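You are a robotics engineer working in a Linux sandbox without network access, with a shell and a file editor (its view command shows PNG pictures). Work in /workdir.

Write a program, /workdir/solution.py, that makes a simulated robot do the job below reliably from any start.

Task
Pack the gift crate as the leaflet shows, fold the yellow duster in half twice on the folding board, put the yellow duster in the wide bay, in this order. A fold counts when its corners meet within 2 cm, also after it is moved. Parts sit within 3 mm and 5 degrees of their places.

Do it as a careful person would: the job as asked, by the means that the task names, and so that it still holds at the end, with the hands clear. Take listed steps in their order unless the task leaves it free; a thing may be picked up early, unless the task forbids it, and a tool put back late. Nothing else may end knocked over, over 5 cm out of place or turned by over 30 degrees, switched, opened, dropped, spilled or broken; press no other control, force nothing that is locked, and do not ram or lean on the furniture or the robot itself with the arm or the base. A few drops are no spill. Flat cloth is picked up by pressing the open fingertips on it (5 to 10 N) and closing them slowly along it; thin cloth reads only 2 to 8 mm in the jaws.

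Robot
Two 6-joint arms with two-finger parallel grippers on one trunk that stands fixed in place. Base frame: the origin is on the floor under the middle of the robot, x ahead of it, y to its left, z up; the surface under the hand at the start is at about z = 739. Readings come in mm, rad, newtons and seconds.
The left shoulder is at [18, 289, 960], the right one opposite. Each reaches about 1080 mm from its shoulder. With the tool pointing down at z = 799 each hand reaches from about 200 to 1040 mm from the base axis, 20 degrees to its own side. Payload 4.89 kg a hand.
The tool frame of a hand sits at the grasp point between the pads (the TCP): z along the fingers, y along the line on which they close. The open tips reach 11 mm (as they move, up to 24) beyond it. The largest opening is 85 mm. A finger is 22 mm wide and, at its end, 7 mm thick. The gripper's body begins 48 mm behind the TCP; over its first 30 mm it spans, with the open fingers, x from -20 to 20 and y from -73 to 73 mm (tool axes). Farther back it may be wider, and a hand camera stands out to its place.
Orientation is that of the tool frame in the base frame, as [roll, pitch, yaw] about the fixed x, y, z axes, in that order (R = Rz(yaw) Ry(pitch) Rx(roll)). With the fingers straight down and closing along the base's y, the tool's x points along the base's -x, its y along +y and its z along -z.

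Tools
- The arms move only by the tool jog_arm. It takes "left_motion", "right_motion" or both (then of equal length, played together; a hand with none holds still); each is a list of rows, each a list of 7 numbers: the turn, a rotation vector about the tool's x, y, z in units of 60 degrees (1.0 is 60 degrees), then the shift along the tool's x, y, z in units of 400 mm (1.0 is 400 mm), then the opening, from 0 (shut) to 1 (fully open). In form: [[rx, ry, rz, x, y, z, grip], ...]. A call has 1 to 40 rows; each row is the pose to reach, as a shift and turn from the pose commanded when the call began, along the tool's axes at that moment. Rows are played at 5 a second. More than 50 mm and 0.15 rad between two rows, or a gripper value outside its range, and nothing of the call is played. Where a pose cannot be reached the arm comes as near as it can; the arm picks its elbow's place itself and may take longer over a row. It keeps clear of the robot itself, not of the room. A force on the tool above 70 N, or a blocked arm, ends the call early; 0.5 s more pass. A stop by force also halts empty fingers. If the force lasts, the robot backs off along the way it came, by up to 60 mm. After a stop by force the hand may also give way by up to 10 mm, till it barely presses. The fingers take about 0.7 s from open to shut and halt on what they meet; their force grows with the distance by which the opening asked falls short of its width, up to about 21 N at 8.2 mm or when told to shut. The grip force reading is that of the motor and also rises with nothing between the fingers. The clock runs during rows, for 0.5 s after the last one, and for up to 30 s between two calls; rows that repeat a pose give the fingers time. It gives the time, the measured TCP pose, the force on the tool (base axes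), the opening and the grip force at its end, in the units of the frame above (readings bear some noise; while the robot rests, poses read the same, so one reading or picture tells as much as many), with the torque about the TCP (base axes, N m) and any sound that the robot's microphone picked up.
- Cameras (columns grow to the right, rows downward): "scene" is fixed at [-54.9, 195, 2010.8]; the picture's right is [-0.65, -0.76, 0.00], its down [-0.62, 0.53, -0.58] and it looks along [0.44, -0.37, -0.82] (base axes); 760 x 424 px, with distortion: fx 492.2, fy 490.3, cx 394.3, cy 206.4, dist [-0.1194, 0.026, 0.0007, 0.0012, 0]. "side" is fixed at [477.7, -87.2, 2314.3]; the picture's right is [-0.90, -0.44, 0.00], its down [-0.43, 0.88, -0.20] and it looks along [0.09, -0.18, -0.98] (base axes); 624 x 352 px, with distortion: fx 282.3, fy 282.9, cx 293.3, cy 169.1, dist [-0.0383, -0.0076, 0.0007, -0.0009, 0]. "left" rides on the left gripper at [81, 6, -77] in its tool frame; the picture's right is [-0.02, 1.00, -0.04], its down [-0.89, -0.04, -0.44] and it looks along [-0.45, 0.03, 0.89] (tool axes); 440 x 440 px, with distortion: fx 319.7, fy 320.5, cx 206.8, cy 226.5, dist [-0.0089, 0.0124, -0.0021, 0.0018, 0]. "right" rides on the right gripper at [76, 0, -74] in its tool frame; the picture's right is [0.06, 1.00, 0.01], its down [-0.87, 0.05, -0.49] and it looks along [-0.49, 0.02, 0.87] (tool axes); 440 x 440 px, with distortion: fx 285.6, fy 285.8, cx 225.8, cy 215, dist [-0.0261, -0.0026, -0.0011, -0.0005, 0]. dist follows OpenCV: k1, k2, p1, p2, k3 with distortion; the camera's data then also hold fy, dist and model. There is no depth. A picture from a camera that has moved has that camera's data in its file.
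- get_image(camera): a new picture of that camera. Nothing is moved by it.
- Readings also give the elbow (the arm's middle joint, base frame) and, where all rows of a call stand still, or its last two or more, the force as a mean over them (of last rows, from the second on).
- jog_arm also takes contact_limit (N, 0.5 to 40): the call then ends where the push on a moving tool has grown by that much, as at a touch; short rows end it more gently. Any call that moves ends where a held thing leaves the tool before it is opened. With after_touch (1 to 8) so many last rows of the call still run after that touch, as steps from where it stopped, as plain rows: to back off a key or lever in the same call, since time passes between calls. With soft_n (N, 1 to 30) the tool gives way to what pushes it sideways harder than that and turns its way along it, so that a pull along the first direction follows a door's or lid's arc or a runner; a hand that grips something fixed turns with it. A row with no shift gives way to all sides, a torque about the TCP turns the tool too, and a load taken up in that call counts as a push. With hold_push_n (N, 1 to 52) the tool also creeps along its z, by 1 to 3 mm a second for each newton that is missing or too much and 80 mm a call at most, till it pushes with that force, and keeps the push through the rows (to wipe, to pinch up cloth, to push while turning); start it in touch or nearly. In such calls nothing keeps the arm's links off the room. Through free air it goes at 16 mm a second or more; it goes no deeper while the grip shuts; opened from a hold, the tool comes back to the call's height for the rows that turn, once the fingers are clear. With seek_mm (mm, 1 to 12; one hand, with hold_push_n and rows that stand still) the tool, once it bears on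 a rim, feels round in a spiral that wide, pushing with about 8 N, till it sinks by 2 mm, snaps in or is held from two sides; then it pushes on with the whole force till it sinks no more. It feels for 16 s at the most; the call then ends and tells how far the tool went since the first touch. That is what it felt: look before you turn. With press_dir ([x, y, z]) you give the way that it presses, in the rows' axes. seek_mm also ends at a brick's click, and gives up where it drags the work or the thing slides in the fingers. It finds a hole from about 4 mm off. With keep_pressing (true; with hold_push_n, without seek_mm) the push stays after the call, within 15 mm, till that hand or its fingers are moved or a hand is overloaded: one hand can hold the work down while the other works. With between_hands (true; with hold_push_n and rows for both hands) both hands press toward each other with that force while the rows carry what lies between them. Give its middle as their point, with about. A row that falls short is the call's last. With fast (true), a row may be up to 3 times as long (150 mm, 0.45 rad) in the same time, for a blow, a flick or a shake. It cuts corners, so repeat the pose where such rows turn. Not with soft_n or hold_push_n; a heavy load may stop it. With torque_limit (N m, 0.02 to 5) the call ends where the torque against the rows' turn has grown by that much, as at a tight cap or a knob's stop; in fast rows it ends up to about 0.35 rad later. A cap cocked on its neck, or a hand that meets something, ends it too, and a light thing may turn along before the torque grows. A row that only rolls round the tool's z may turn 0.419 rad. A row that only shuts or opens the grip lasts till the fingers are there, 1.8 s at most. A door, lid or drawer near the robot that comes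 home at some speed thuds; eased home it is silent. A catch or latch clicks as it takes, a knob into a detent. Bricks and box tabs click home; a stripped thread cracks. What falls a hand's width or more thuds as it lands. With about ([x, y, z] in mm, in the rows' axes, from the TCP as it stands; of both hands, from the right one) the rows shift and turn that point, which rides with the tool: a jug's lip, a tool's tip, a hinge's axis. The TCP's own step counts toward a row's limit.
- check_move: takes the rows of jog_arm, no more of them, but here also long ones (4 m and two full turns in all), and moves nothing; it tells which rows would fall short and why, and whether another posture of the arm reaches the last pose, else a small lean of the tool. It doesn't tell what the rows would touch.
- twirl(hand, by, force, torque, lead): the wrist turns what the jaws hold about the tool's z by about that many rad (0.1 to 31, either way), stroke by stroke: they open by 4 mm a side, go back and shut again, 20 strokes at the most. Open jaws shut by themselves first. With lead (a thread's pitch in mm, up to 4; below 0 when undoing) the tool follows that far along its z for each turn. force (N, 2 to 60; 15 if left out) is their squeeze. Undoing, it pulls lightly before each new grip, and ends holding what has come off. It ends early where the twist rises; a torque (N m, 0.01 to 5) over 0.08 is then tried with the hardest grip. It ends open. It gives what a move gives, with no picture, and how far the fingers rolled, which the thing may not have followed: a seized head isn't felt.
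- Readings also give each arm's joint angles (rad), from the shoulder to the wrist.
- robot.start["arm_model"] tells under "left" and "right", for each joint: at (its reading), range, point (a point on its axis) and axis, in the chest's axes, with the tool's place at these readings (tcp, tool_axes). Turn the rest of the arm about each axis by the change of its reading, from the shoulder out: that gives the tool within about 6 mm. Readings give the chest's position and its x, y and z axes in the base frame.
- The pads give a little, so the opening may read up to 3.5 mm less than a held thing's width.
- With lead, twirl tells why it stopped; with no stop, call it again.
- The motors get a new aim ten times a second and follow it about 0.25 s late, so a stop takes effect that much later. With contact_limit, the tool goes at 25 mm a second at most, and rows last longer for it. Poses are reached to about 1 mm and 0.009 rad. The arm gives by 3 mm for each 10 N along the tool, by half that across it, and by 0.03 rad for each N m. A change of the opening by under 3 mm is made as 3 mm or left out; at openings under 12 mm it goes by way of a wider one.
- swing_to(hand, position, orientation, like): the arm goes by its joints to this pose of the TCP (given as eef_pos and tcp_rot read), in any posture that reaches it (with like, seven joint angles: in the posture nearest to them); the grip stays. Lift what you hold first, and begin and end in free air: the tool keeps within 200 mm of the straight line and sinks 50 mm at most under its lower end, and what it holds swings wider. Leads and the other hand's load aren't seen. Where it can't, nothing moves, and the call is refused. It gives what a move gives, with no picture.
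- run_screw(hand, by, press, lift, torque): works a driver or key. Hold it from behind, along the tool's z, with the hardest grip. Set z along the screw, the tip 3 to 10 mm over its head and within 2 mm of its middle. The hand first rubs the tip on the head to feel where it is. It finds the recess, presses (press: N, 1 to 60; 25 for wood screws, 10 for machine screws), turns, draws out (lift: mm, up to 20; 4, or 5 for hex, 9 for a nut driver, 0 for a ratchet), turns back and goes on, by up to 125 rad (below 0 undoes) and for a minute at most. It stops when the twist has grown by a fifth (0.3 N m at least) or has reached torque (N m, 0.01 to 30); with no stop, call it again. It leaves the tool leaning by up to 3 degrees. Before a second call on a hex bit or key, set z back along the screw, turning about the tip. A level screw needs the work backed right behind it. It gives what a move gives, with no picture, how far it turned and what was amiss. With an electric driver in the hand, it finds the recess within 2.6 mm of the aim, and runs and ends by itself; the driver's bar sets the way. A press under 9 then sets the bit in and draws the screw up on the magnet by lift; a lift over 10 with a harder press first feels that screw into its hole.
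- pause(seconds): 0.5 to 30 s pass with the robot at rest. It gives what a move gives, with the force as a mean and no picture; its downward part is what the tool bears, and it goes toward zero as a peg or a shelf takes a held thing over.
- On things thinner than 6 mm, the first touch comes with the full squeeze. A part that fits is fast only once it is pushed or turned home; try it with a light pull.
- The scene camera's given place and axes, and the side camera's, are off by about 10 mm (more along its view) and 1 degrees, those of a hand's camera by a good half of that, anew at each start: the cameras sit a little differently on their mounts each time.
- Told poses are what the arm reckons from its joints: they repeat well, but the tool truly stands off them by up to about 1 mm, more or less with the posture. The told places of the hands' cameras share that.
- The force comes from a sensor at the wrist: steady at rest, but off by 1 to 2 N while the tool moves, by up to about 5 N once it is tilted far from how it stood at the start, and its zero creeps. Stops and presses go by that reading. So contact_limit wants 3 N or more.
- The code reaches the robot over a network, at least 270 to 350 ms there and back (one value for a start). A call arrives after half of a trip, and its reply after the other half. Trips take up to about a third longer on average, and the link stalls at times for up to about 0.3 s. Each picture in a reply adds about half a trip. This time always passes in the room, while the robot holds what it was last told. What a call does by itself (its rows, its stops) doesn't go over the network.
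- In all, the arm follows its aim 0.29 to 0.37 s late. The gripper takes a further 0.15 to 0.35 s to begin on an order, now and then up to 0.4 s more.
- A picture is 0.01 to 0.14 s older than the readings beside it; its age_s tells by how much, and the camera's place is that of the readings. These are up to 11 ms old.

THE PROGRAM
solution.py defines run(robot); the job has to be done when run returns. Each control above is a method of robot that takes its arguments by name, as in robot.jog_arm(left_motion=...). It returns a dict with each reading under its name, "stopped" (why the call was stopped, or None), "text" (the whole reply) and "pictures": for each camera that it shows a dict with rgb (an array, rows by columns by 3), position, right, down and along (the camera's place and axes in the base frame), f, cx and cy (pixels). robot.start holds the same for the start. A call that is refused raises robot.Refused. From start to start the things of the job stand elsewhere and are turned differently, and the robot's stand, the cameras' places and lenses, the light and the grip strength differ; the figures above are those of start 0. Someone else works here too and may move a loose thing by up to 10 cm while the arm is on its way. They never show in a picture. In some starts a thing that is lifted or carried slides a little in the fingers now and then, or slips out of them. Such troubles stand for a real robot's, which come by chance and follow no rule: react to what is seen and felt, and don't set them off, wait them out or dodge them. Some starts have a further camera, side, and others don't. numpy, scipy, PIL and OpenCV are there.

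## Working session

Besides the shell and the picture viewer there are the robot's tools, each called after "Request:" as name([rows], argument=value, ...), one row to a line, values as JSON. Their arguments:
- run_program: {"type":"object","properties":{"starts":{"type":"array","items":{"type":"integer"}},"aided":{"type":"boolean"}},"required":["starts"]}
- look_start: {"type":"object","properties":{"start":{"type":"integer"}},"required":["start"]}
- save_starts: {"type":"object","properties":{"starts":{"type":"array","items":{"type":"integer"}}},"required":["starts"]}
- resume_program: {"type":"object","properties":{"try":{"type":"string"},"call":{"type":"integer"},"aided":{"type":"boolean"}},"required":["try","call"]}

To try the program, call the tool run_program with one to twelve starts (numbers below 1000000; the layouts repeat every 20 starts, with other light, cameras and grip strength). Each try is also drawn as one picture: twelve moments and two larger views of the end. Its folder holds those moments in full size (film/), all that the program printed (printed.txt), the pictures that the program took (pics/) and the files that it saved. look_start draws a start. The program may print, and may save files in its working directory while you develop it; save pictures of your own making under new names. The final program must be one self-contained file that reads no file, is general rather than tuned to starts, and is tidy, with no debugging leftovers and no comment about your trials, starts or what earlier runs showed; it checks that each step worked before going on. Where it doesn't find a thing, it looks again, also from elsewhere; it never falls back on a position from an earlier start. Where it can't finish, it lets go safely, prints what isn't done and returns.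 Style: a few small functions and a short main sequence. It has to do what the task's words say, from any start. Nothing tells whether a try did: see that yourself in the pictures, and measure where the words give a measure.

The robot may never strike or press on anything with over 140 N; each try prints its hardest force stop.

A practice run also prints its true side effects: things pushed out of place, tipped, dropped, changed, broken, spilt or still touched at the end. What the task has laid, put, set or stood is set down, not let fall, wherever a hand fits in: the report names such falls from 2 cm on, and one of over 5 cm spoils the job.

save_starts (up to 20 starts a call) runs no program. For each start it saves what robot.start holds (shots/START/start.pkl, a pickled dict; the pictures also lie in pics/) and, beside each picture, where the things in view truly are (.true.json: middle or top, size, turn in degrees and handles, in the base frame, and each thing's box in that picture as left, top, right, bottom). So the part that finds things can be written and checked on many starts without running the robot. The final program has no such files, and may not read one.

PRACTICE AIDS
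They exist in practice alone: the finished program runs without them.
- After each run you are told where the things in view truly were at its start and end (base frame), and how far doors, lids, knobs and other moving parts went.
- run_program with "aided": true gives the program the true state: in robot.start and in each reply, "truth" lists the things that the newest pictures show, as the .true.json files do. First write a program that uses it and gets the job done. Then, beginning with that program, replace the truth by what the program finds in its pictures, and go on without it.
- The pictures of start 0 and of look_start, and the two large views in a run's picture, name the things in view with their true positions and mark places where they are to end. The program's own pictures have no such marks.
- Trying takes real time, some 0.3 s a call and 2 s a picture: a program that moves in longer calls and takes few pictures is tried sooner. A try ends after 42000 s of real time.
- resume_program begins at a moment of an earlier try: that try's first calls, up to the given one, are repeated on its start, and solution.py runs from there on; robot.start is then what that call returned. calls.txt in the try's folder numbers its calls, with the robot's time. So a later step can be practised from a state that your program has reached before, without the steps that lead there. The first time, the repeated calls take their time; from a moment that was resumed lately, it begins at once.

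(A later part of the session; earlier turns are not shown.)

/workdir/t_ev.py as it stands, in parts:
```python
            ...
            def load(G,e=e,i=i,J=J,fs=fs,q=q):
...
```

```bash
cd /workdir && cat src/a_core.py src/b_calib.py src/e_bench.py; cat ex29.py; cat mk.sh
```

```text
"""Pack the gift crate by its leaflet, fold the yellow duster twice and lay it in the wide bay.

Lengths are in mm and angles in rad, in the robot's base frame unless a name says otherwise.
"""
import contextlib
import copy
import itertools
from collections import namedtuple

import cv2
import numpy as np
from scipy import ndimage
from scipy.optimize import least_squares
from scipy.spatial.distance import cdist
from scipy.spatial.transform import Rotation

UP = np.array([0.0, 0.0, 1.0])
DEG = np.pi / 180
FULL_OPENING = 85.0
SLOW, BRISK = 45.0, 80.0  # mm a row


class Failed(Exception):
    """A step could not be done."""


def first(items):
    return items[0]


# ---------------------------------------------------------------- geometry

def unit(v):
    return v / np.maximum(np.linalg.norm(v, axis=-1, keepdims=True), 1e-9)


def wrap(angle, period=2 * np.pi):
    return (angle + period / 2) % period - period / 2


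def heading(angle):
    return np.array([np.cos(angle), np.sin(angle), 0.0])


def bearing(v):
    return np.arctan2(v[1], v[0])


def turn(vector):
    return cv2.Rodrigues(np.asarray(vector, float))[0]


def turn_vector(matrix):
    return Rotation.from_matrix(matrix).as_rotvec()


class Pose:
    """A frame: calling it takes points from its own axes into its parent's."""

    def __init__(self, p, R=None):
        self.p = np.array(p, float)
        self.R = np.eye(3) if R is None else R

    def __call__(self, points):
        return np.asarray(points, float) @ self.R.T + self.p

    def __matmul__(self, other):
        return Pose(self(other.p), self.R @ other.R)

    def __add__(self, shift):
        return Pose(self.p + shift, self.R)

    def local(self, points):
        return (np.asarray(points, float) - self.p) @ self.R

    def inverse(self):
        return Pose(-self.p @ self.R, self.R.T)

    @property
    def yaw(self):
        return bearing(self.R[:, 0])


def level(p, yaw=0.0):
    """An upright frame."""
    return Pose(p, turn(UP * yaw))


def tool(p, yaw=0.0, pitch=0.0):
    """Fingers down with the camera behind them as seen along yaw; pitch tips them forward."""
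    return Pose(p, turn(UP * yaw) @ turn([0, -pitch, 0]) @ np.diag([-1.0, 1.0, -1.0]))


def tip_reach(opening):
    """How far the fingertips stand beyond the TCP."""
    return np.interp(opening, [0, 17, 34, 51, 68, 85], [23.8, 23.8, 22.7, 20.4, 16.4, 10.5])


def lattice(xs, ys, zs):
    return np.array(list(itertools.product(xs, ys, zs)), float)


def sheet(xs, ys, z=0.0):
    """A level grid of points, indexed by x and then y."""
    return np.stack(np.meshgrid(xs, ys, [z], indexing="ij"), -1)[:, :, 0].astype(float)


def beads(corners):
    """Points at most 35 mm apart along a polyline."""
    return np.concatenate([np.linspace(a, b, 2 + int(np.linalg.norm(b - a) / 35)) for a, b in zip(corners, corners[1:])])


def finger_blocks(opening):
    """The corners of convex blocks that make up the two fingers, in tool axes."""
    inner, tip = opening / 2, tip_reach(opening)
    levels = [(11, inner, inner + 7, tip), (11, inner, inner + 10, tip - 20), (11, inner, inner + 14, tip - 37),
              (19, inner, inner + 30, tip - 45), (20, 0, max(inner + 30, 62), -80)]
    return [np.vstack([lattice([-x, 0, x], [side * y0, side * y1], [z]) for x, y0, y1, z in pair])
            for side in (1, -1) for pair in zip(levels, levels[1:])]


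PALM = lattice([-32, 32], [-40, 40], [-80, -66])
CAMERA_AND_PLUG = np.vstack([lattice([60, 85, 112], [-25, 0, 25], [-105, -68]), lattice([-58], [-20, 20], [-72])])


def hand_points(opening):
    """Points all over the outside of the hand, in tool axes."""
    blocks = finger_blocks(opening)
    return np.vstack(blocks + [(block[:6] + block[6:]) / 2 for block in blocks] + [PALM, CAMERA_AND_PLUG])


def beyond(a, b):
    """The signed distance from a corner, given those from its two faces."""
    return np.hypot(np.maximum(a, 0), np.maximum(b, 0)) + np.minimum(np.maximum(a, b), 0)


class Box:
    """An obstacle between two corners, given in a frame; its upright edges may be rounded."""

    def __init__(self, frame, low, high, radius=0.0):
        self.frame, self.low, self.high, self.radius = frame, np.array(low, float), np.array(high, float), radius

    def distance(self, points):
        q = self.frame.local(points)
        x, y, z = np.moveaxis(np.maximum(self.low - q, q - self.high), -1, 0)
        return beyond(beyond(x + self.radius, y + self.radius) - self.radius, z)

    def corners(self):
        return self.frame(lattice(*zip(self.low, self.high)))

    def hides(self, points, eye):
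        q = self.frame.local(points)
        ray = self.frame.local(eye) - q + 1e-9
        a, b = (self.low + 0.3 - q) / ray, (self.high - 0.3 - q) / ray
        return np.maximum(np.minimum(a, b).max(-1), 0) < np.minimum(np.maximum(a, b).min(-1), 1)


# ---------------------------------------------------------------- cameras

class Picture:
    """A picture and its camera. The owner's mount_error corrects the camera's told place."""

    def __init__(self, data, owner=None):
        self.rgb = np.ascontiguousarray(data["rgb"], np.uint8)
        u, _, vt = np.linalg.svd(np.array([data["right"], data["down"], data["along"]], float).T)
        self.told = Pose(data["position"], u @ vt)
        self.owner = owner
        self.focal = np.array([data["f"], data.get("fy", data["f"])], float)
        self.centre = np.array([data["cx"], data["cy"]], float)
        self.dist = np.array(data.get("dist", np.zeros(5)), float)
        self.tone = np.log(cv2.GaussianBlur(self.rgb.astype(np.float32), (0, 0), 0.6) + 12)
        self.clear = np.pad(np.ones(np.subtract(self.rgb.shape[:2], 6), np.float32), 3)
        for block in finger_blocks(owner.width + 4) + [PALM] + owner.load if owner else []:
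            self.hide(owner.pose(block), margin=9)

    @property
    def pose(self):
        return self.told @ self.owner.mount_error if self.owner else self.told

    def pixels(self, points):
        q = self.pose.local(points)
        depth = np.maximum(q[..., 2], 1e-3)
        x, y = np.clip(q[..., 0] / depth, -1.4, 1.4), np.clip(q[..., 1] / depth, -1.4, 1.4)
        k1, k2, p1, p2, k3 = self.dist
        r = x * x + y * y
        gain = 1 + r * (k1 + r * (k2 + r * k3))
        bent = [x * gain + 2 * p1 * x * y + p2 * (r + 2 * x * x),
                y * gain + 2 * p2 * x * y + p1 * (r + 2 * y * y)]
        return np.stack(bent, -1) * self.focal + self.centre

    def hide(self, corners, margin=3):
        """Leave out the part of the picture that a convex body covers."""
        hull = cv2.convexHull(self.pixels(corners).round().astype(np.int32))
        cv2.fillConvexPoly(self.clear, hull, 0)
        cv2.polylines(self.clear, [hull], True, 0, 2 * margin)

    def sights(self, pixels):
        """Lines of sight through pixels, in the camera's axes."""
        bent = (np.asarray(pixels, float).reshape(-1, 1, 2) - self.centre) / self.focal
        flat = cv2.undistortPoints(bent, np.eye(3), self.dist).reshape(-1, 2)
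        return unit(np.column_stack([flat, np.ones(len(flat))]))

    def on_level(self, pixels, z):
        pose = self.pose
        rays = self.sights(pixels) @ pose.R.T
        return pose.p + rays * (z - pose.p[2]) / np.minimum(rays[:, 2:], -1e-3)

    def at(self, pixels):
        """Log colours at a grid of pixels, and which of them are in clear view."""
        pixels = pixels.astype(np.float32)
        return (cv2.remap(self.tone, pixels, None, cv2.INTER_LINEAR, borderMode=cv2.BORDER_REPLICATE),
                cv2.remap(self.clear, pixels, None, cv2.INTER_NEAREST) > 0)

    def sample(self, points):
        return self.at(self.pixels(points))


# ---------------------------------------------------------------- arms

class Arm:
    UPPER, FORE, SIDESTEP, WRIST, HAND = 426.0, 392.0, 134.0, 100.0, 242.0

    def __init__(self, robot, name):
        self.robot, self.name = robot, name
        self.side = 1 if name == "left" else -1
        start = robot.start
        self.base = np.add(start["chest position"], start["arm_model"][name]["point"][0])
        self.rest = tool(self.base + [300, self.side * 60, 100])
        self.read(start)
        self.opening = min(self.width, FULL_OPENING)
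        self.mount_error = Pose(np.zeros(3))
        self.grey = np.zeros(3)
        self.load = []  # convex blocks of what it holds, in tool axes
        self.picture = Picture(start["pictures"][name], self)
        self.mount = self.pose.inverse() @ self.picture.told

    def read(self, reply):
        key = self.name + "_"
        self.pose = Pose(reply[key + "eef_pos"], Rotation.from_euler("xyz", reply[key + "tcp_rot"]).as_matrix())
        self.width = reply[key + "width"]
        self.force = np.array(reply[key + "wrist_force"], float)
        self.torque = 1000 * np.array(reply[key + "torque"], float)
        self.reply = reply

    def look(self):
        self.picture = Picture(self.robot.get_image(camera=self.name)["pictures"][self.name], self)
        return self.picture

    def posture(self, pose):
        """For a tool pose: the corners of the arm from the elbow on, its stretch and the hand's roll."""
        wrist = pose([0, 0, -self.HAND])
        out = wrist - self.base
        swing = bearing(out) + self.side * np.arcsin(min(1.0, self.SIDESTEP / np.hypot(*out[:2])))
        left = heading(swing + np.pi / 2)
        ahead = unit(np.cross(pose.R[:, 2], left))
        knuckle = wrist - self.WRIST * ahead
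        end = knuckle + self.side * self.SIDESTEP * left
        stretch = np.linalg.norm(end - self.base)
        along = (stretch ** 2 + self.UPPER ** 2 - self.FORE ** 2) / (2 * stretch)
        line = (end - self.base) / stretch
        elbow = self.base + along * line + np.sqrt(max(self.UPPER ** 2 - along ** 2, 0)) * np.cross(line, left)
        roll = np.arctan2(-ahead @ pose.R[:, 1], -ahead @ pose.R[:, 0])
        corners = [elbow, end, end + self.side * 15 * left, knuckle, knuckle - 15 * ahead, wrist,
                   pose([0, 0, -self.HAND - 15]), pose([0, 0, -115])]
        return np.array(corners), stretch, roll

    def reaches(self, pose, slack=0):
        _, stretch, roll = self.posture(pose)
        return 160 < stretch < 800 + 8 * slack and abs(roll) < 2.92 + 0.08 * slack

    def spheres(self, pose):
        """Centres of spheres of 45 mm radius that cover the arm from the elbow to the gripper's body."""
        return beads(self.posture(pose)[0])

    def shoulder(self, pose):
        """Points along the middle of the shoulder and the upper arm, which stands out to the inner side."""
        elbow, end, outside = self.posture(pose)[0][:3]
        inward = 138 * unit(end - outside)
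        return beads([self.base - 160 * UP, self.base, self.base + inward, elbow + inward])

    def coordinates(self, pose):
        """Place, lean and yaw, with the yaw counted the way the wrist can roll."""
        axis = np.cross(-UP, pose.R[:, 2])
        lean = unit(axis) * np.arctan2(np.linalg.norm(axis), -pose.R[2, 2])
        yaw = bearing(-(turn(-lean) @ pose.R)[:, 0])
        near = bearing(pose.p - self.base) + self.posture(pose)[2]
        return np.r_[pose.p, lean[:2], near + wrap(yaw - near)]

    def steps(self, start, goal, step):
        """How many rows the way takes, at so many mm a row."""
        way = self.coordinates(goal) - self.coordinates(start)
        swing = 0.115 if step <= SLOW else 0.3
        return max(1, int(np.ceil(max(np.linalg.norm(way[:3]) / step, np.linalg.norm(way[3:]) / swing))))

    def line(self, start, goal, count):
        way = np.linspace(self.coordinates(start), self.coordinates(goal), count + 1)[1:]
        return [Pose(c[:3], turn([c[3], c[4], 0]) @ tool(c[:3], c[5]).R) for c in way]

    def rows(self, poses, openings):
        steps = [self.pose.inverse() @ pose for pose in poses]
        return [[*map(float, turn_vector(s.R) / (60 * DEG)), *map(float, s.p / 400), float(w / FULL_OPENING)]
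                for s, w in zip(steps, openings)]

    def play(self, poses, opening=None, **options):
        return play({self: poses}, opening, **options)

    def move(self, *goals, **options):
        return move({self: goals}, **options)

    def viewpoint(self, target, distance, yaw, slant):
        """The tool pose that shows the target clear of the fingers, seen at a slant from the vertical."""
        sight = self.mount.R @ unit(np.array([0, -0.18, 1]))
        pose = tool(target, yaw, slant - np.arctan2(-sight[0], sight[2]))
        return pose + -pose.R @ (self.mount.p + distance * sight)


def can_follow(paths):
    """Whether one arm or both keep clear of the rest of the robot as they run through their poses in turn."""
    total, done, rows = sum(map(len, paths.values())), 0, {}
    for arm, poses in paths.items():
        with_waits = [arm.pose] * done + poses + poses[-1:] * (total - done - len(poses))
        rows[arm.name + "_motion"] = arm.rows(with_waits, [arm.opening] * total)[-40:]
        done += len(poses)
    return "fall short" not in arm.robot.check_move(**rows)["text"]


def play(paths, opening=None, **options):
    """Run one arm or both through their poses. Returns why they stopped early, or None."""
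    total, done = len(next(iter(paths.values()))), 0
    openings = {arm: np.broadcast_to(arm.opening if opening is None else opening, total) for arm in paths}
    while done < total:
        end = done + 1
        while end < min(total, done + 40) and all(np.trace(arm.pose.R.T @ paths[arm][end].R) > -0.6 for arm in paths):
            end += 1
        rows = {arm.name + "_motion": arm.rows(paths[arm][done:end], openings[arm][done:end]) for arm in paths}
        reply = next(iter(paths)).robot.jog_arm(**rows, **options)
        for arm, poses in paths.items():
            arm.read(reply)
            arm.opening = openings[arm][end - 1]
        if reply["stopped"]:
            return reply["stopped"]
        if any(np.linalg.norm(arm.pose.p - poses[end - 1].p) > 12 for arm, poses in paths.items()):
            return "the arm fell short"
        done = end
    return None


def move(goals, opening=None, step=SLOW, **options):
    """Move one arm or both, in step, along straight lines through their goals."""
    paths = {arm: [arm.pose] for arm in goals}
    for stage in zip(*goals.values()):
        count = max(arm.steps(paths[arm][-1], goal, step) for arm, goal in zip(goals, stage))
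        for arm, goal in zip(goals, stage):
            paths[arm] += arm.line(paths[arm][-1], goal, count)
    if step > SLOW:
        options["fast"] = True
    return play({arm: poses[1:] for arm, poses in paths.items()}, opening, **options)


# ---------------------------------------------------------------- hand-eye calibration

def features(picture):
    grey = cv2.cvtColor(picture.rgb, cv2.COLOR_RGB2GRAY)
    grey = np.uint8(255 * (grey / 255) ** 0.7)
    sift = cv2.SIFT_create(1500, 3, 0.008, 8, 1.6, True)
    points, marks = sift.detectAndCompute(grey, None)
    return picture.sights([p.pt for p in points]), np.sqrt(marks / marks.sum(1, keepdims=True))


def ray_gap(origin_a, ray_a, origin_b, ray_b):
    """How far two rays pass each other, and how far along each of them."""
    normal = np.cross(ray_a, ray_b)
    square = np.maximum((normal ** 2).sum(-1), 1e-9)
    between = origin_b - origin_a
    return ((between * normal).sum(-1) / np.sqrt(square),
            (np.cross(between, ray_b) * normal).sum(-1) / square,
            (np.cross(between, ray_a) * normal).sum(-1) / square)


def matched_sights(a, b, found):
    (sights_a, marks_a), (sights_b, marks_b) = found[a], found[b]
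    alike = marks_a @ marks_b.T
    i = np.arange(len(alike))
    j = alike.argmax(1)
    second = np.partition(alike, -2, axis=1)[:, -2]
    gap, far_a, far_b = ray_gap(a.pose.p, sights_a @ a.pose.R.T, b.pose.p, sights_b[j] @ b.pose.R.T)
    good = (alike.argmax(0)[j] == i) & (1 - alike[i, j] < 0.75 * (1 - second)) & (np.abs(gap) < 25)
    good &= (np.minimum(far_a, far_b) > 160) & (np.maximum(far_a, far_b) < 800)
    return sights_a[good], sights_b[j[good]], np.hypot(far_a, far_b)[good]


def calibrate(arms, pictures):
    """Correct the cameras' mounts so that lines of sight to the same features meet."""
    found = {picture: features(picture) for picture in pictures}
    pairs = [(a, b, *matched_sights(a, b, found)) for a, b in itertools.combinations(pictures, 2)
             if np.linalg.norm(a.told.p - b.told.p) > 60]
    pairs = [pair for pair in pairs if len(pair[2]) >= 8]

    def gaps(x):
        for arm, error in zip(arms, x.reshape(-1, 6)):
            arm.mount_error = Pose(error[:3], turn(error[3:] / 500))
        poses = {picture: picture.pose for picture in pictures}
        return np.concatenate([ray_gap(poses[a].p, sa @ poses[a].R.T, poses[b].p, sb @ poses[b].R.T)[0] * 400 / far
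                               for a, b, sa, sb, far in pairs] + [x / 10])

    x = np.zeros(6 * len(arms))
    for spread in (5, 2, 0.7):
        x = least_squares(gaps, x, loss="cauchy", f_scale=spread, max_nfev=25).x
    return np.abs(gaps(x))


# ---------------------------------------------------------------- getting about

CRATE_AREA, RACK_AREA = [30, -285, 25], [104, -509, 35]  # where to look, in table axes
GOODS_AREA, LEAFLET_AREA = [-90, -530, 35], [300, -440, 95]


class Bench:
    """The two arms, and what is known about the table and the things on it."""

    def __init__(self, robot):
        self.robot = robot
        self.arms = self.left, self.right = Arm(robot, "left"), Arm(robot, "right")
        self.table = self.front = self.crate = self.duster = None
        self.parts, self.packed, self.rack = kit(), [], Rack()

    def other(self, arm):
        return self.right if arm is self.left else self.left

    def others(self, part):
        return [thing for thing in (self.crate, *self.parts) if thing is not part and thing.pose]

    def ahead(self, arm, point):
        """The direction from the arm's shoulder to a point, in degrees from the table's x."""
        return (bearing(point - arm.base) - self.table.yaw) / DEG

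    def furniture(self):
        """The shelf beside the table, the wall behind it and the room that the leaflet may take."""
        return [Box(self.table, [65, -1500, -700], [600, -688, 1200]),
                Box(self.table, [490, -1500, -700], [900, 1500, 1200]),
                Box(self.table @ Pose([215, -285, 0], turn([0, 0.62, 0])), [0, -260, 0], [200, 260, 345])]

    def room(self, arm, pose, leeway=15):
        """How far the arm stays from the furniture; the hand has some leeway."""
        spheres, hand = arm.spheres(pose), pose(hand_points(60))
        return min(min(box.distance(spheres).min() - 45, box.distance(hand).min() + leeway) for box in self.furniture())

    def arm_height(self, arm, pose):
        """How high the arm stays over the table, from the elbow to the wrist."""
        return arm.posture(pose)[0][:-1, 2].min() - 55 - self.table.p[2]

    def aloft(self, pose, height):
        """The pose, raised if need be till all of the hand is this high over the table."""
        return pose + UP * max(0, self.table.p[2] + height - pose(hand_points(0))[:, 2].min())

    def route(self, arm, start, goal, height):
        """Stops on a way over the things on the table that keeps off the furniture, or None."""
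        up, over = (within_reach(arm, self.aloft(pose, height)) for pose in (start, goal))
        front = self.table([-130, -330, height + 70])
        round_shoulder = [tool(arm.base + [200, 440, 100], 70 * DEG)] * int(min(start.p[0], goal.p[0]) < arm.base[0])
        for detour in ([], [Pose(front, up.R)], [Pose(front, over.R)], [Pose(front, up.R), Pose(front, over.R)]):
            stops = [start, up, *round_shoulder, *detour, over, goal]
            poses = [pose for a, b in zip(stops, stops[1:]) for pose in arm.line(a, b, arm.steps(a, b, BRISK))]
            least = min(20, self.room(arm, start) - 2)
            if all(arm.reaches(pose, slack=1) and self.room(arm, pose) > least for pose in poses):
                return poses
        return None

    def travel(self, arm, goal, opening=None, height=115, step=BRISK):
        """Go to a pose in free air; the other arm makes way. Returns why the arm stopped early, or None."""
        poses = self.route(arm, arm.pose, goal, height)
        if poses is None:
            raise Failed(f"the {arm.name} arm has no free way")
        if self.crowded(arm, poses):
            self.park(self.other(arm))
        return arm.move(*poses, opening=opening, step=step + 0.01 * (step > SLOW))

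    def crowded(self, arm, poses):
        other = self.other(arm)
        theirs = np.vstack([other.spheres(other.pose), other.pose.p])
        ours = np.vstack([np.vstack([arm.spheres(pose), pose.p]) for pose in poses])
        return np.linalg.norm(ours[:, None] - theirs, axis=-1).min() < 200 and not self.parked(other)

    def parked(self, arm):
        return np.linalg.norm(arm.pose.p - arm.rest.p) < 20

    def park(self, arm):
        if not self.parked(arm):
            arm.move(*(self.route(arm, arm.pose, arm.rest, 130) or [self.aloft(arm.pose, 130)]), step=BRISK + 0.01)

    def view(self, arm, target, distance, yaw, slant, height=105):
        """A picture of a place given in table axes, from near the direction asked for, or None."""
        for more in (0, 8, 16, 24):
            pose = arm.viewpoint(self.table(target), distance, self.table.yaw + yaw * DEG, (slant + more) * DEG)
            pose = self.aloft(pose, height)
            if arm.reaches(pose) and self.room(arm, pose) > 35 and self.route(arm, arm.pose, pose, height):
                self.travel(arm, pose, None, height)
                return arm.look()
        return None

    def views(self, arm, target, directions):
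        pictures = [self.view(arm, target, *direction) for direction in directions]
        return [picture for picture in pictures if picture]


def find_table(bench):
    """Place the table roughly by its folding board; look further round if it isn't under the left hand."""
    arm, rough_z = bench.left, 740
    pictures = [arm.picture]
    places = [[550, 300, rough_z], [550, 500, rough_z], [650, 150, rough_z], [450, 350, rough_z]]
    for place in places:
        table, clearness = spot_board(pictures, rough_z)
        poses = [arm.viewpoint(table.p if clearness > 0.3 else place, 420, 0, slant * DEG) for slant in (0, 10, 20, 30)]
        pose = next(filter(arm.reaches, poses), poses[-1])
        if bench.crowded(arm, [pose]):
            bench.right.move(bench.right.pose + [350 - bench.right.pose.p[0], 0, 0])
        arm.move(pose, step=BRISK)
        pictures.append(arm.look())
        table, clearness = spot_board(pictures[-1:], rough_z)
        if clearness > 0.55:
            bench.table = table
            return pictures
    raise Failed("the folding board is not to be seen")


def circle_crate(bench, arm):
    """Pictures of the crate's part of the table from all round."""
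    ahead = bench.ahead(arm, bench.table(CRATE_AREA))
    return bench.views(arm, CRATE_AREA, [(330, ahead - 100, 10), (300, ahead - 60, 38), (400, ahead - 20, 5),
                                         (330, ahead + 20, 40), (280, ahead + 60, 30), (330, ahead + 100, 10),
                                         (380, 0, 0)])

@guarded
def run(robot):
    b=Bench(robot); take_stock(b); keep(b)
    put_away(b,fold_duster(b)); note('END',*gaps())
# sh mk.sh ex15.py 'A=1;B=2'
(cat src/*.py debug.py $1; echo "$2") > solution.py; python3 -c "import solution"
```

```bash
cd /workdir && cat debug.py; cat t_m2.py; python3 t_m2.py 090 2>&1 | head -60
```

```text
# ---- development hooks
import json as _json, sys as _sys
np.set_printoptions(precision=2,suppress=True,linewidth=200)
LOG={'looks':[],'notes':[]}; STATE={}
def note(*a):
    b=STATE.get('bench'); t=max(x.reply['t'] for x in b.arms) if b else 0
    open('notes.txt','a').write(f'{t:.0f} '+' '.join(str(x) for x in a).replace('array','').replace('np.float64','')+'\n')
def _look(self):
    r=self.robot.get_image(camera=self.name); f=_sys._getframe(1); names=[]
    while f and len(names)<6: names.append(f.f_code.co_name); f=f.f_back
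    b=STATE.get('bench')
    LOG['looks'].append({'arm':self.name,'width':self.width,'by':names,'tag':STATE.get('tag'),'truth':r.get('truth'),'t':self.reply['t'],
        'err':[self.mount_error.p.tolist(),self.mount_error.R.tolist()],'grey':list(map(float,self.grey)),'mount':[self.mount.p.tolist(),self.mount.R.tolist()],
        'table':[*b.table.p,b.table.yaw] if b and b.table else None})
    _json.dump(LOG,open('log.json','w'))
    self.picture=Picture(r['pictures'][self.name],self); return self.picture
Arm.look=_look
_init=Bench.__init__
def _i(self,robot): _init(self,robot); STATE['bench']=self
Bench.__init__=_i
_play=play
def play(paths,opening=None,**o):
    s=_play(paths,opening,**o)
    for a,p in paths.items():
        e=a.pose.p-p[-1].p
        if (s and 'changed by' not in s) or (not s and np.linalg.norm(e)>7 and 'hold_push_n' not in o): note('!!',a.name,s,e,_sys._getframe(2).f_code.co_name,_sys._getframe(3).f_code.co_name)
    t=next(iter(paths)).reply['text']
    for l in t.split('\n'):
        if 'sound' in l or 'heard' in l or 'out of reach' in l: note('>>',l.replace('out of reach, approached as far as the arm can','OOR')[:200])
    return s
def true(name):
    for l in LOG['looks'][::-1]:
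        T=[t for t in l['truth'] or [] if name in t['name']]
        if T: return T
def quick(robot):
    import pickle
    d=robot.get_image(camera='left')['pictures']['left']; q=pickle.load(open('/workdir/cal/quick.pkl','rb'))[round(d['f'],1),round(d['cx'],1)]
    class Rb:
        start=pickle.load(open(f'/workdir/shots/{q["s"]}/start.pkl','rb'))
        def __getattr__(s,n): return getattr(robot,n)
    b=Bench(Rb()); r=robot.pause(seconds=.5); b.table=level(q['table'][:3],q['table'][3]); STATE['s']=q['s']; STATE['T']=q['T']
    for a in b.arms: a.read(r); a.opening=min(a.width,85); a.mount_error=Pose(*q['err'][a.name]); a.grey=q['grey'][a.name]
    c=[t for t in q['T'] if 'crate' in t['name']][0]; s=c['size'][0]/176; F=level([*c['centre'][:2],b.table.p[2]],(c['yaw']+90)*DEG)
    class C:
        bulk=lambda _:Box(F,[-158*s,-95*s,0],[158*s,95*s,50*s]); bay=lambda _:F@Pose([-56*s,0,5.5*s])
    b.crate=C(); return b
def keep(b):
    import pickle
    p=b.left.picture
    pickle.dump({'key':(round(p.focal[0],1),round(p.centre[0],1)),'start':{k:(v if k!='pictures' else {n:v[n] for n in('left','right')}) for k,v in b.robot.start.items()},'table':[*b.table.p,b.table.yaw],
      'arms':{a.name:(a.mount_error.p,a.mount_error.R,a.grey) for a in b.arms},'crate':(b.crate.pose.p,b.crate.pose.R,b.crate.scale)},open('state.pkl','wb'))
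def again(robot):
    import pickle,glob
    d=robot.get_image(camera='left')['pictures']['left']
    q=next(q for q in (pickle.load(open(f,'rb')) for f in sorted(glob.glob('/workdir/runs/*/state.pkl'))[::-1]) if q['key']==(round(d['f'],1),round(d['cx'],1)))
    class Rb:
        start=q['start']
        def __getattr__(s,n): return getattr(robot,n)
    b=Bench(Rb()); r=robot.pause(seconds=.5); b.table=level(q['table'][:3],q['table'][3])
    for a in b.arms: a.read(r); a.opening=min(a.width,85)*(a.width>6); a.mount_error=Pose(*q['arms'][a.name][:2]); a.grey=q['arms'][a.name][2]
    b.crate=Crate(); b.crate.pose=Pose(*q['crate'][:2]); b.crate.scale=q['crate'][2]
    for p in b.parts: p.scale=b.crate.scale; p.pose=seat_of(b,p); b.packed.append(p)
    return b
def corners():
    b=STATE['bench']; T=[t for t in max((a.reply for a in b.arms),key=lambda r:r['t']).get('truth') or [] if 'duster' in t['name']] or true('duster')
    return b.table.local(T[0]['own_corners'])
def snap(*arms):
    for a in arms: a.look()
    note('snap',corners().round().astype(int).tolist(),[a.width for a in arms])
def watch():
    b=STATE['bench']
    for a in STATE.get('eye',()): a.look()
def eye(b,target=(-60,-100,30),dist=480,yaw=55,slant=60):
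    R=b.right; p=R.viewpoint(b.table(target),dist,b.table.yaw+yaw*DEG,slant*DEG); p=b.aloft(p,110)
    R.move(*b.route(R,R.pose,p,130),opening=85,step=BRISK+.01); STATE['eye']=1
def gaps():
    c=corners(); return [int(np.linalg.norm(c[i]-c[j])) for i,j in((0,1),(2,3),(1,2),(3,0),(0,2),(1,3))],c.round().astype(int).tolist()
def legs(t,arms):
    b=STATE['bench']; c=corners(); out=[]
    for a in arms:
        p=b.table.local(a.pose([0,0,24])); d=np.linalg.norm(c-p,axis=1); i=sorted(np.argsort(d)[:4//len(arms)]); out+=[a.name[0],{int(k):int(round(d[k])) for k in i},a.width,'F',int(a.force[2])]
    note(t,*out,*([c.round().astype(int).tolist()] if 'hang' in t else []))
_see=see_duster
def see_duster(b,*a):
    c=_see(b,*a); note('  see',true('duster')[0]['lies_open'],c.size.round(),round(c.bulge,3),round(c.yaw),c.sides.round().astype(int)); return c
def _truth():
    b=STATE['bench']; r=max((a.reply for a in b.arms),key=lambda r:r['t']); l=LOG['looks'][-1]
    return (l['truth'] if l['t']>=r['t'] else r.get('truth')) or []
def _near(part,p):
    T=[t for t in _truth() if {'long divider':'long pale','short divider':'short dark'}.get(part.name,part.name) in t['name']]
    return min(T,key=lambda t:np.linalg.norm(t['centre']-p)) if T else None
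def _off(part,F):
    h=(part.RIM if isinstance(part,Crate) else part.height)*part.scale/2; t=_near(part,F([0,0,h]))
    if not t: return 'unseen'
    return '(%.1f %.1f %.1f y%.0f t%d)'%(*(F.local(t['centre'])-[0,0,h]),wrap(t['yaw']-F.yaw/DEG,90)*(not isinstance(part,Round)),t['tilt'])
def err(part): return _off(part,part.pose)
def inhand(part,arm,grip): return _off(part,arm.pose@grip.inverse())
def seat_err(part):
    b=STATE['bench']; t=_near(b.crate,b.crate.pose.p)
    return _off(part,seat_of(b,part)+np.r_[t['centre'][:2]-b.crate.pose.p[:2],0]) if t else 'no crate'
def guarded(f):
    def run(robot):
        try: f(robot)
        except Exception:
            import traceback; note("CRASH",[(f.name,f.lineno) for f in traceback.extract_tb(_sys.exc_info()[2])][1:],repr(_sys.exc_info()[1]))
    return run
import sys,glob,re,ast,numpy as np
def C(l): return np.array(ast.literal_eval(l[l.rindex('[['):]))
for r in sys.argv[1:]:
  for d in sorted(glob.glob(f'runs/{r}_start*')):
    L=open(d+'/notes.txt').read().split('\n')
    i1=[i for i,l in enumerate(L) if 'FOLD1' in l]
    if not i1: continue
    M=L[:i1[0]]; g=lambda w,k=-1:[l for l in M if w in l][k]
    c0=C(g(' over ')); c1=C(L[i1[0]]); far=sorted(np.argsort(-c0[:,0])[:2],key=lambda k:c0[k,1]); near=sorted(np.argsort(c0[:,0])[:2],key=lambda k:c0[k,1])
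    f=lambda v:''.join('%4d'%x for x in np.ravel(v))
    a,b,e=C(g(' took ',-2)),C(g('p 0.2')),C(g(' p 1 '))
    print(d[5:].split('start')[1].ljust(4),' '.join(g('hold right').split()[4:7]).rjust(8),'dy',f((c0[far]-c0[near])[:,1]),'|take',f((a-c0)[far,0]),'|.2',f((b-a)[far,0]),'|1',f((e-b)[far,0]),'|y',f((e-c0)[far,1].mean()),'|E',f((c1[near]-c1[far])[:,:2].T))
1001  30 0 56 dy  -17 -13 |take    1   0 |.2    2 -11 |1   19 -22 |y    9 |E   -8  21  -9  -7
1002 45 30 40 dy    1  -3 |take  -10   0 |.2    0   0 |1    0   1 |y   -7 |E   14 -10  12   9
1003  15 0 40 dy   -6   4 |take    1   0 |.2    0   0 |1    2   4 |y    1 |E    0 -13   0  -1
1004  15 0 40 dy    0  -1 |take    1   0 |.2   -6   0 |1    0   2 |y   -6 |E    8 -12  10  10
1005 30 15 40 dy  -10 -16 |take  -14 -12 |.2    2  -1 |1    6 -12 |y   -4 |E    6  36  -9 -13
1008 30 30 40 dy    8   9 |take   -4  -6 |.2    0   1 |1    0   6 |y    0 |E    2  -4  -3   0
1009 45 15 56 dy    2  -2 |take    0   0 |.2    0   0 |1   12   0 |y   -1 |E   -6   9  -2 -25
1010   0 0 48 dy    9   1 |take    0   0 |.2    0  -2 |1    2   5 |y    1 |E   -7   2   5  -1
1012 30 30 40 dy   10  16 |take  -17 -10 |.2    3   0 |1   -7  15 |y   -2 |E   16  -7  -2   2
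1016   0 0 48 dy  -16  -9 |take    0   0 |.2   -1  -9 |1   10  -9 |y    6 |E   -3  12  -4  -5
1018 45 15 48 dy    6   1 |take    0   0 |.2    0   0 |1    2   6 |y    0 |E   -4  -1   1   3
1029 45 15 56 dy   -3  -5 |take    0   0 |.2    0   0 |1   14   0 |y   -1 |E    0  -6   2   5
```

```bash
cd /workdir && python3 t_m2.py 079 081 083 2>&1 | head -60; cat > t_z.py <<'E'
import sys,glob,json,numpy as np
for r in sys.argv[1:]:
  for d in sorted(glob.glob(f'runs/{r}_start*')):
    L=json.load(open(d+'/log.json'))['looks']
    T=[t for l in L for t in l['truth'] or [] if 'folding' in t['name']]
    if not T: print(d,{t['name'] for l in L for t in l['truth'] or []}); break
    t=T[0]; tb=L[-1]['table']
    print(d[5:],np.round(np.array(tb[:3])-t['centre'],1),t['size'], end=' | ')
E
python3 t_z.py 083 090; grep -n "bench.table\b.*=" src/*.py | grep -v "==" | head
```

```text
141   30 0 56 dy  -16 -14 |take    1   0 |.2    0   0 |1    6  -1 |y    0 |E   -1  11   0  -3
143  30 15 40 dy   -6  -8 |take    0   0 |.2    1   0 |1    0   2 |y    0 |E    1  -1   0   2
147  30 15 56 dy  -11  -2 |take    0   0 |.2    2   1 |1    3   1 |y    0 |E   -3  -2   4   1
149  45 30 56 dy  -10 -10 |take    0   0 |.2    0   0 |1   17  -6 |y   -3 |E   -9  11  -5   4
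156    0 0 48 dy   -3  -6 |take   -3   0 |.2    0   0 |1    7  -1 |y   -2 |E    4   5   3 -10
160   30 0 56 dy   11   1 |take    0   0 |.2    0   0 |1    0   3 |y    0 |E    3  -3  -9  -5
164  15 15 40 dy   -6   4 |take    1   0 |.2   -1   0 |1    2   3 |y    2 |E    2  -3  -8  -7
165  30 30 40 dy    2   1 |take    1  -4 |.2   -1  -1 |1    0  11 |y    1 |E   -1   2 -10  -9
166  15 15 48 dy    3   0 |take    1   0 |.2    2   0 |1    0   1 |y   -1 |E   -7   8  -1  -1
168  30 30 40 dy  -13  -9 |take    0   0 |.2    0   0 |1   11  -4 |y   -1 |E   -7  10   1  -4
170    0 0 48 dy   -3  -5 |take    0   0 |.2    0   0 |1    3   0 |y    0 |E   -1   2   0   1
149  45 30 56 dy   -1  15 |take    1  -1 |.2   -2   1 |1    3   7 |y    0 |E   18  -9  -2  -2
162  45 30 40 dy    3   6 |take   -1  -1 |.2    0   0 |1    4   6 |y    3 |E    2   5  -6  -7
172  30 15 40 dy   11  -1 |take    0   0 |.2    0   0 |1    1   3 |y    2 |E    2   4   2  -1
173   30 0 48 dy   -6 -11 |take    0   0 |.2    0   0 |1    3   0 |y   -1 |E    7   1   4   2
174  45 30 48 dy  -17 -14 |take    0   0 |.2    0   0 |1    7  -1 |y   -1 |E   -1   4   1   3
175    0 0 48 dy   -7 -24 |take    0   0 |.2    0   0 |1    1   0 |y    0 |E    4   4   3  -3
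176    0 0 48 dy   17   2 |take    0   0 |.2    0  -2 |1    1   1 |y    0 |E    1   2   3   2
177  45 30 56 dy  -16 -19 |take    0   0 |.2    1   0 |1    6  -1 |y   -2 |E   -1   1   2   1
178  45 15 48 dy  -13 -15 |take    0   0 |.2    2   0 |1   10 -12 |y    0 |E   -2  -1  -1   4
179   30 0 56 dy    6  -4 |take    0   0 |.2    0   0 |1    1   0 |y    0 |E    3   5   1  -3
188  30 30 40 dy   -7 -14 |take    0   0 |.2    0   0 |1    3   1 |y    1 |E   -1 -11  -6   2
149  45 30 56 dy   -5  12 |take   -1  -1 |.2   -2   1 |1    2   7 |y   -1 |E   19 -13   1   0
171    0 0 48 dy  -29 -26 |take    0   0 |.2    0   0 |1    8   0 |y   -2 |E   -3   2  -1   0
176    0 0 48 dy    7  -1 |take    0   0 |.2    0   0 |1    0   4 |y    1 |E    6 -19  -1   4
180  30 15 56 dy  -20 -22 |take    0   0 |.2    1   1 |1    6   0 |y   -1 |E  -12   3  -1   4
181   30 0 56 dy  -21 -11 |take    1   0 |.2    2   0 |1    7   0 |y   -1 |E   -5   3   1  -1
182  30 15 40 dy   -1  -2 |take    0   0 |.2    0   0 |1    4   0 |y    0 |E   -5   3  -1  -3
183  30 30 40 dy   -2   1 |take    1  -3 |.2    0   0 |1    1   9 |y    3 |E   -2  -4  -7  -4
184   15 0 40 dy   10   2 |take    0   0 |.2    1   0 |1    0   3 |y    1 |E    3   4  -1   1
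185  30 15 40 dy   -6  10 |take   -3  -1 |.2    0   0 |1    2   2 |y   -1 |E    0  -6  -3 -10
186  15 15 48 dy   -3   0 |take    0   0 |.2    1   0 |1    5   0 |y    0 |E   -3   6   3   0
187  30 15 56 dy   -9 -12 |take    0   0 |.2    1   0 |1    4   2 |y   -1 |E   -4  -3   0   2
189  45 30 56 dy  -10 -12 |take    0   0 |.2    1   0 |1   15 -11 |y    0 |E   -6  -9   3   2
src/e_bench.py:112:            bench.table = table
src/f_pack.py:49:    bench.table = fit_board([picture for picture in pictures[:9] if picture.owner is bench.left], bench.table)
src/h_cloth.py:24:    farthest = np.linalg.norm(np.array(places) - bench.table.local(bench.left.base)[:2], axis=1).max()Traceback (most recent call last):
  File "/workdir/t_z.py", line 8, in <module>
    print(d[5:],np.round(np.array(tb[:3])-t['centre'],1),t['size'], end=' | ')
                                          ~^^^^^^^^^^
KeyError: 'centre'
```

```bash
cd /workdir && for s in 1002 1005 1012; do echo == $s; awk '/FLAT/{f=1} /FOLD1/{print; exit} f' runs/090_start$s/notes.txt | grep -v load | cut -c1-190 | head -22; done
```

```text
== 1002
293 FLAT True -204.5 0
306 !! left stopped in row 2 (left hand): the held thing left the tool; the commanded pose is now the measured one [-2.2 -0.7 -2.1] insist slide
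311   see 0.96 [270. 264.] 1.061 0 [256 247 260 250]
311 over [14. 13.] [259, 253, 254, 250, 358, 361] [[42, -123, 8], [-218, -124, -7], [-212, 130, 5], [42, 127, 6]]
324 hold right -96 45 30 40 62
333 took 1.6 [244, 256, 250, 257, 362, 351] [[32, -134, 9], [-213, -119, 18], [-215, 131, 3], [42, 123, 6]]
340 hold left 97 45 0 56 -27
350 took 1.6 [229, 251, 249, 257, 356, 341] [[32, -134, 9], [-196, -121, 30], [-209, 128, 14], [42, 123, 6]]
355 p 0.2 [1.6, 1.6] [206, 211, 252, 257, 332, 326] [[32, -134, 9], [-166, -121, 69], [-161, 131, 64], [42, 123, 6]]
358 p 0.53 [1.6, 1.6] [168, 174, 251, 257, 312, 300] [[32, -134, 9], [-83, -121, 131], [-84, 131, 127], [42, 123, 6]]
360 p 0.6 [1.6, 1.6] [151, 156, 250, 256, 302, 290] [[32, -134, 9], [-63, -119, 126], [-64, 131, 121], [43, 123, 6]]
362 p 0.8 [1.6, 1.6] [89, 93, 249, 256, 277, 260] [[32, -134, 9], [-12, -119, 86], [-14, 130, 80], [43, 123, 6]]
364 p 0.95 [1.6, 1.6] [48, 49, 251, 257, 269, 248] [[32, -134, 9], [23, -120, 54], [20, 132, 49], [43, 124, 6]]
366 p 1 [1.6, 1.6] [28, 23, 251, 258, 267, 244] [[32, -135, 8], [31, -119, 32], [31, 132, 25], [43, 124, 6]]
366 AIM [([28.9, -93.1], [25.9, -93.1]), ([23.4, 99.6], [24.4, 99.6])]
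368 p 1 [1.6, 1.6] [30, 22, 250, 257, 266, 244] [[32, -134, 6], [28, -119, 32], [31, 132, 24], [43, 124, 6]]
372 p 1.09 [15.7, 15.7] [17, 14, 255, 258, 267, 246] [[32, -135, 6], [44, -123, 6], [32, 133, 6], [43, 124, 6]]
375 p 1.05 [15.7, 15.7] [17, 14, 255, 258, 267, 246] [[32, -135, 6], [44, -123, 6], [32, 133, 6], [43, 124, 6]]
383   see 0.52 [138. 270.] 1.107 1 [119 263 129 253]
391 pat [18, 14, 256, 259, 268, 247] [[31, -136, 6], [45, -124, 6], [32, 133, 6], [43, 124, 6]]
398 pat [18, 13, 258, 260, 270, 248] [[31, -136, 6], [45, -124, 6], [33, 134, 6], [43, 125, 6]]
402   see 0.53 [137. 273.] 1.1 1 [120 264 129 256]
== 1005
290 FLAT True -204.5 20
303 !! left stopped in row 3 (left hand): the held thing left the tool; the commanded pose is now the measured one [3.79 2.16 0.2 ] insist slide
310   see 0.98 [271. 274.] 1.048 -4 [266 262 255 254]
310 over [17.  1.] [258, 261, 263, 253, 372, 360] [[37, -119, 7], [-219, -100, -12], [-207, 163, 2], [54, 135, 10]]
324 !! left stopped in row 2 (left hand): the held thing left the tool; the commanded pose is now the measured one [-3.2  0.  -4.1] insist slide
329   see 0.95 [267. 273.] 1.042 -1 [263 256 246 255]
329 over [22. 16.] [252, 258, 261, 255, 369, 356] [[32, -116, 7], [-219, -106, -16], [-219, 155, -11], [38, 139, 10]]
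342 hold right -78 30 15 40 32
351 took 2.1 [250, 246, 251, 257, 359, 348] [[18, -123, 7], [-231, -101, 16], [-217, 146, -29], [26, 135, 10]]
358 hold left 123 45 0 56 -27
368 took 2.1 [235, 231, 240, 259, 345, 335] [[18, -123, 7], [-214, -98, 35], [-206, 140, 0], [25, 136, 9]]
373 p 0.2 [1.5, 2.1] [214, 194, 238, 259, 322, 320] [[20, -124, 7], [-184, -100, 69], [-164, 137, 55], [25, 136, 10]]
376 p 0.53 [1.5, 2.1] [182, 153, 236, 258, 299, 298] [[24, -124, 7], [-103, -105, 136], [-89, 130, 117], [22, 134, 10]]
378 p 0.6 [1.5, 2.1] [166, 140, 235, 258, 292, 288] [[24, -124, 7], [-81, -105, 135], [-74, 130, 112], [22, 134, 10]]
381 p 0.8 [1.5, 2.1] [106, 82, 235, 258, 265, 262] [[24, -124, 7], [-33, -108, 96], [-30, 127, 74], [22, 134, 10]]
383 p 0.95 [1.5, 2.1] [64, 37, 235, 258, 252, 251] [[24, -124, 7], [-1, -110, 65], [6, 125, 43], [22, 134, 10]]
384 p 1 [1.5, 2.1] [35, 13, 239, 258, 249, 249] [[25, -125, 7], [14, -113, 39], [17, 125, 19], [22, 134, 10]]
384 AIM [([20.5, -88.9], [11.5, -88.9]), ([18.8, 108.0], [6.8, 108.0])]
388 p 0.8 [1.5, 2.1] [111, 87, 237, 259, 268, 266] [[25, -125, 7], [-39, -110, 97], [-38, 127, 74], [21, 134, 10]]
390 p 0.95 [1.5, 2.1] [66, 43, 236, 258, 253, 252] [[25, -124, 7], [-9, -110, 63], [-5, 125, 43], [21, 134, 10]]
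391 p 1 [1.5, 2.1] [39, 20, 238, 261, 247, 253] [[25, -124, 7], [7, -114, 41], [5, 123, 19], [15, 138, 10]]
391 AIM [([11.5, -88.9], [11.5, -88.9]), ([6.8, 108.0], [3.8, 108.0])]
== 1012
253 FLAT True -204.5 10
268 !! left stopped in row 2 (left hand): the held thing left the tool; the commanded pose is now the measured one [-1.6 -0.3 -3. ] insist slide
273   see 0.86 [257. 277.] 1.016 2 [253 257 239 252]
273 ROLLED [241, 249, 248, 249, 358, 340] [[36, -118, 5], [-206, -114, 9], [-219, 135, -1], [30, 131, 12]]
276   see 0.86 [255. 276.] 1.008 2 [250 259 243 252]
297 !! left stopped in row 2 (left hand): the held thing left the tool; the commanded pose is now the measured one [ 0.3 -0.1 -3.1] insist slide
301   see 0.93 [271. 271.] 1.041 -1 [260 254 256 258]
304   see 0.93 [270. 272.] 1.039 -1 [260 254 256 258]
325   see 0.89 [276. 264.] 1.108 20 [263 219 245 253]
342   see 0.93 [274. 265.] 1.069 21 [263 245 248 256]
363 !! left stopped in row 2 (left hand): the held thing left the tool; the commanded pose is now the measured one [-0.3  0.  -1.9] insist slide
368   see 0.94 [277. 268.] 1.055 5 [262 248 255 261]
368 ROUND [246, 256, 259, 255, 370, 349] [[-163, -135, 5], [-179, 111, 12], [78, 146, 10], [92, -110, 13]]
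368 FLAT True -204.5 10
381 !! left stopped in row 2 (left hand): the held thing left the tool; the commanded pose is now the measured one [-1.8 -0.1 -2. ] insist slide
386   see 0.93 [279. 265.] 1.067 2 [261 244 250 257]
386 over [11. 10.] [247, 253, 259, 252, 367, 347] [[-213, -123, -3], [-216, 124, 4], [43, 140, 7], [39, -113, 13]]
399 hold right -90 30 30 40 25
407 took 1.7 [247, 254, 259, 237, 356, 349] [[-215, -124, 14], [-226, 124, 4], [33, 133, 8], [22, -121, 13]]
414 hold left 94 45 0 56 -27
424 took 1.7 [248, 255, 257, 227, 350, 347] [[-202, -126, 30], [-227, 122, 15], [30, 137, 8], [25, -119, 13]]
429 p 0.2 [1.7, 1.7] [251, 255, 217, 202, 336, 320] [[-169, -125, 70], [-171, 126, 81], [33, 137, 8], [25, -119, 13]]
```

```bash
cd /workdir && ls runs/083_start182 runs/090_start1002; ls -t *.py | head -20; ls -d bak* src* 2>/dev/null; git log --oneline 2>/dev/null | head -5
```

```text
runs/083_start182:
calls.txt
film
film.png
log.json
notes.txt
pics
printed.txt
solution.py
state.pkl

runs/090_start1002:
calls.txt
film
film.png
log.json
notes.txt
pics
printed.txt
solution.py
state.pkl
t_z.py
t_m2.py
solution.py
ex36.py
t_c.py
t_crop.py
t_len.py
t_len2.py
t_ear.py
t_k2.py
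ex25.py
t_o.py
ex35.py
t_r.py
ex34.py
debug.py
t_cr2.py
t_cr.py
t_body.py
e1.py
src
src_073
```

```bash
cd /workdir && python3 - <<'E'
import sys,glob,json,numpy as np
for r in ['083','090']:
  for d in sorted(glob.glob(f'runs/{r}_start*')):
    L=json.load(open(d+'/log.json'))['looks']
    T=[t for l in L for t in l['truth'] or [] if 'folding' in t['name']]
    t=T[0]; tb=L[-1]['table']
    print(d[5:],np.round(np.array(tb[:3])-t['top'],1) if 'top' in t else t)
E
```

```text
083_start149 [ 0.2 -0.  -5.3]
083_start171 [ 1.   0.8 -4.8]
083_start176 [-0.4  0.2 -5. ]
083_start180 [ 1.1  0.1 -5.6]
083_start181 [ 0.6 -0.8 -5.7]
083_start182 [ 0.5  0.9 -5.6]
083_start183 [-0.2  1.3 -5. ]
083_start184 [ 0.3 -0.6 -5.6]
083_start185 [ 0.4  0.1 -5.3]
083_start186 [ 1.4  0.9 -5.9]
083_start187 [ 1.  -0.  -4.9]
083_start189 [-1.9  2.  -4.7]
090_start1001 [ 0.8  0.6 -5.9]
090_start1002 [-0.5  0.8 -4.9]
090_start1003 [ 0.3  0.4 -5.3]
090_start1004 [ 1.  -0.2 -4.1]
090_start1005 [-0.3 -0.  -6.5]
090_start1008 [ 0.7  0.6 -5.7]
090_start1009 [ 0.  -0.8 -5.9]
090_start1010 [-0.1 -0.7 -5.5]
090_start1012 [ 0.6 -0.1 -5.2]
090_start1016 [-0.1 -1.8 -6.2]
090_start1018 [ 0.6  0.4 -5.9]
090_start1029 [ 0.4 -0.2 -5.1]
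```

```bash
cd /workdir && diff runs/083_start182/solution.py runs/090_start1002/solution.py | cut -c1-200; for r in 081 083 090; do for d in runs/${r}_start*; do awk '/FOLD1/{exit} / over /{o=$3" "$4" "$5} /hold right/{h=$5" "$6" "$7; oo=o} END{printf "%s: %s | %s\n", FILENAME, h, oo}' $d/notes.txt | sed 's/runs.//; s/.notes.txt//'; done; done | grep ' 40 |'
```

```text
1600d1599
<         self.fill = self.area / self.size.prod()
1619a1619,1623
>     def length(self):
>         """The median length of its threads along the yaw."""
>         lanes = np.unique(self.points[self.mask] @ toward(self.yaw + 90) // 4, return_counts=True)[1]
>         return np.median(lanes) / 4
> 
1793a1798
> JUT = 24  # how far the packet is pushed out over the table's edge
1799,1800c1804,1805
< # Where the jaws shut, out from the table's edge and up from the board, and how deep they dive before.
< Bite = namedtuple("Bite", "out height depth")
---
> # Where the jaws shut, out from the table's edge and up from the board, and how far out and down they dive before.
> Bite = namedtuple("Bite", "out height berth depth")
1804,1805c1809,1810
< RIGHT_CORNER, LEFT_CORNER = Corner(-1, 34, (-7, -6), 1.25), Corner(1, 34, (-13.5, 3.5), 1.25)
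< DOUBLED_CORNER = Corner(1, 54, (-15, 1.5), 0.7)
---
> RIGHT_CORNER, LEFT_CORNER = Corner(-1, 34, (-5, -5.5), 1.25), Corner(1, 34, (-11, 4), 1.25)
> DOUBLED_CORNER = Corner(1, 54, (-13, 1), 0.7)
1809c1814
<     return Bite(*np.clip([0.4 * overhang - 1, 0.4 * overhang - 8, overhang + 7], [4, -4, 28], [12, 4, 38]))
---
>     return Bite(*np.clip([0.4 * overhang - 1, 0.4 * overhang - 8, 28, overhang + 7], [4, -4, 28, 28], [12, 4, 28, 38]))
1831,1833c1836,1840
<         slant, last, front, (x, y), (_, top, depth) = self.slant, self.last_slant, self.bench.front, self.place, self.bite
<         stops = ((30, 20, 25), (28, -depth, slant - 10 * (slant > 40)), (4 + max(48 - slant, 0) / 5, -5 - depth, slant),
<                  (4.5, -20, slant), (max(front - x, 4), min(top - 6, 2), (slant + last) / 2), (front - x, top, last))
---
>         slant, last, front, (x, y) = self.slant, self.last_slant, self.bench.front, self.place
>         _, top, berth, depth = self.bite
>         stops = ((berth + 2, 20, 25), (berth, -depth, slant - 10 * (slant > 40)),
>                  (4 + max(48 - slant, 0) / 5, -5 - depth, slant), (4.5, -20, slant),
>                  (max(front - x, 4), min(top - 6, 2), (slant + last) / 2), (front - x, top, last))
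2023c2030
<     spare = 0.3 * (bench.front - near[0])  # of a long overhang, more juts out of the jaws
---
>     spare = 0.4 * (bench.front + cloth.extent(hold.place, 180))  # of a long overhang, more juts out of the jaws
2046a2054
>     bench.duster = np.clip(cloth.length() - 6, DUSTER - 20, DUSTER + 20)
2079d2086
<         bench.duster = np.sqrt(cloth.area) - 2
2109c2116
<             return pat(bench, cloth, (0,), 4)
---
>             return crease(bench, pat(bench, cloth, (0,), 4))
2113a2121,2125
> def crease(bench, cloth):
>     """Press the last fold flat where the jaws are to take it."""
>     return slide(bench, [(cloth.midline(180)[0] + 5 * toward(cloth.yaw), cloth.yaw)], 14, 16)
> 
> 
2119c2131
<         cloth = offer(bench, cloth, spine, cloth.yaw, [bench.front - 23 - more, y], 36)
---
>         cloth = offer(bench, cloth, spine, cloth.yaw, [bench.front - JUT - more, y], 36)
2121c2133
<         bite = Bite(-2 - more, 18 + more, 22)
---
>         bite = Bite(-2 - more, 18 + more, JUT + 6, 32)
2343c2355,2358
< run=guarded(run)
---
> @guarded
> def run(robot):
>     b=Bench(robot); take_stock(b); keep(b)
>     put_away(b,fold_duster(b)); note('END',*gaps())
081_start162: 45 30 40 | [23. 20.] [257,
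081_start172: 30 15 40 | [16. 22.] [262,
081_start188: 30 30 40 | [23. 9.] [255,
083_start182: 30 15 40 | [19. 20.] [246,
083_start183: 30 30 40 | [27. 18.] [257,
083_start184: 15 0 40 | [20. 19.] [252,
083_start185: 30 15 40 | [21. 13.] [244,
090_start1002: 45 30 40 | [14. 13.] [259,
090_start1003: 15 0 40 | [26. 17.] [250,
090_start1004: 15 0 40 | [16. 15.] [255,
090_start1005: 30 15 40 | [22. 16.] [252,
090_start1008: 30 30 40 | [18. 17.] [251,
090_start1012: 30 30 40 | [11. 10.] [247,
```

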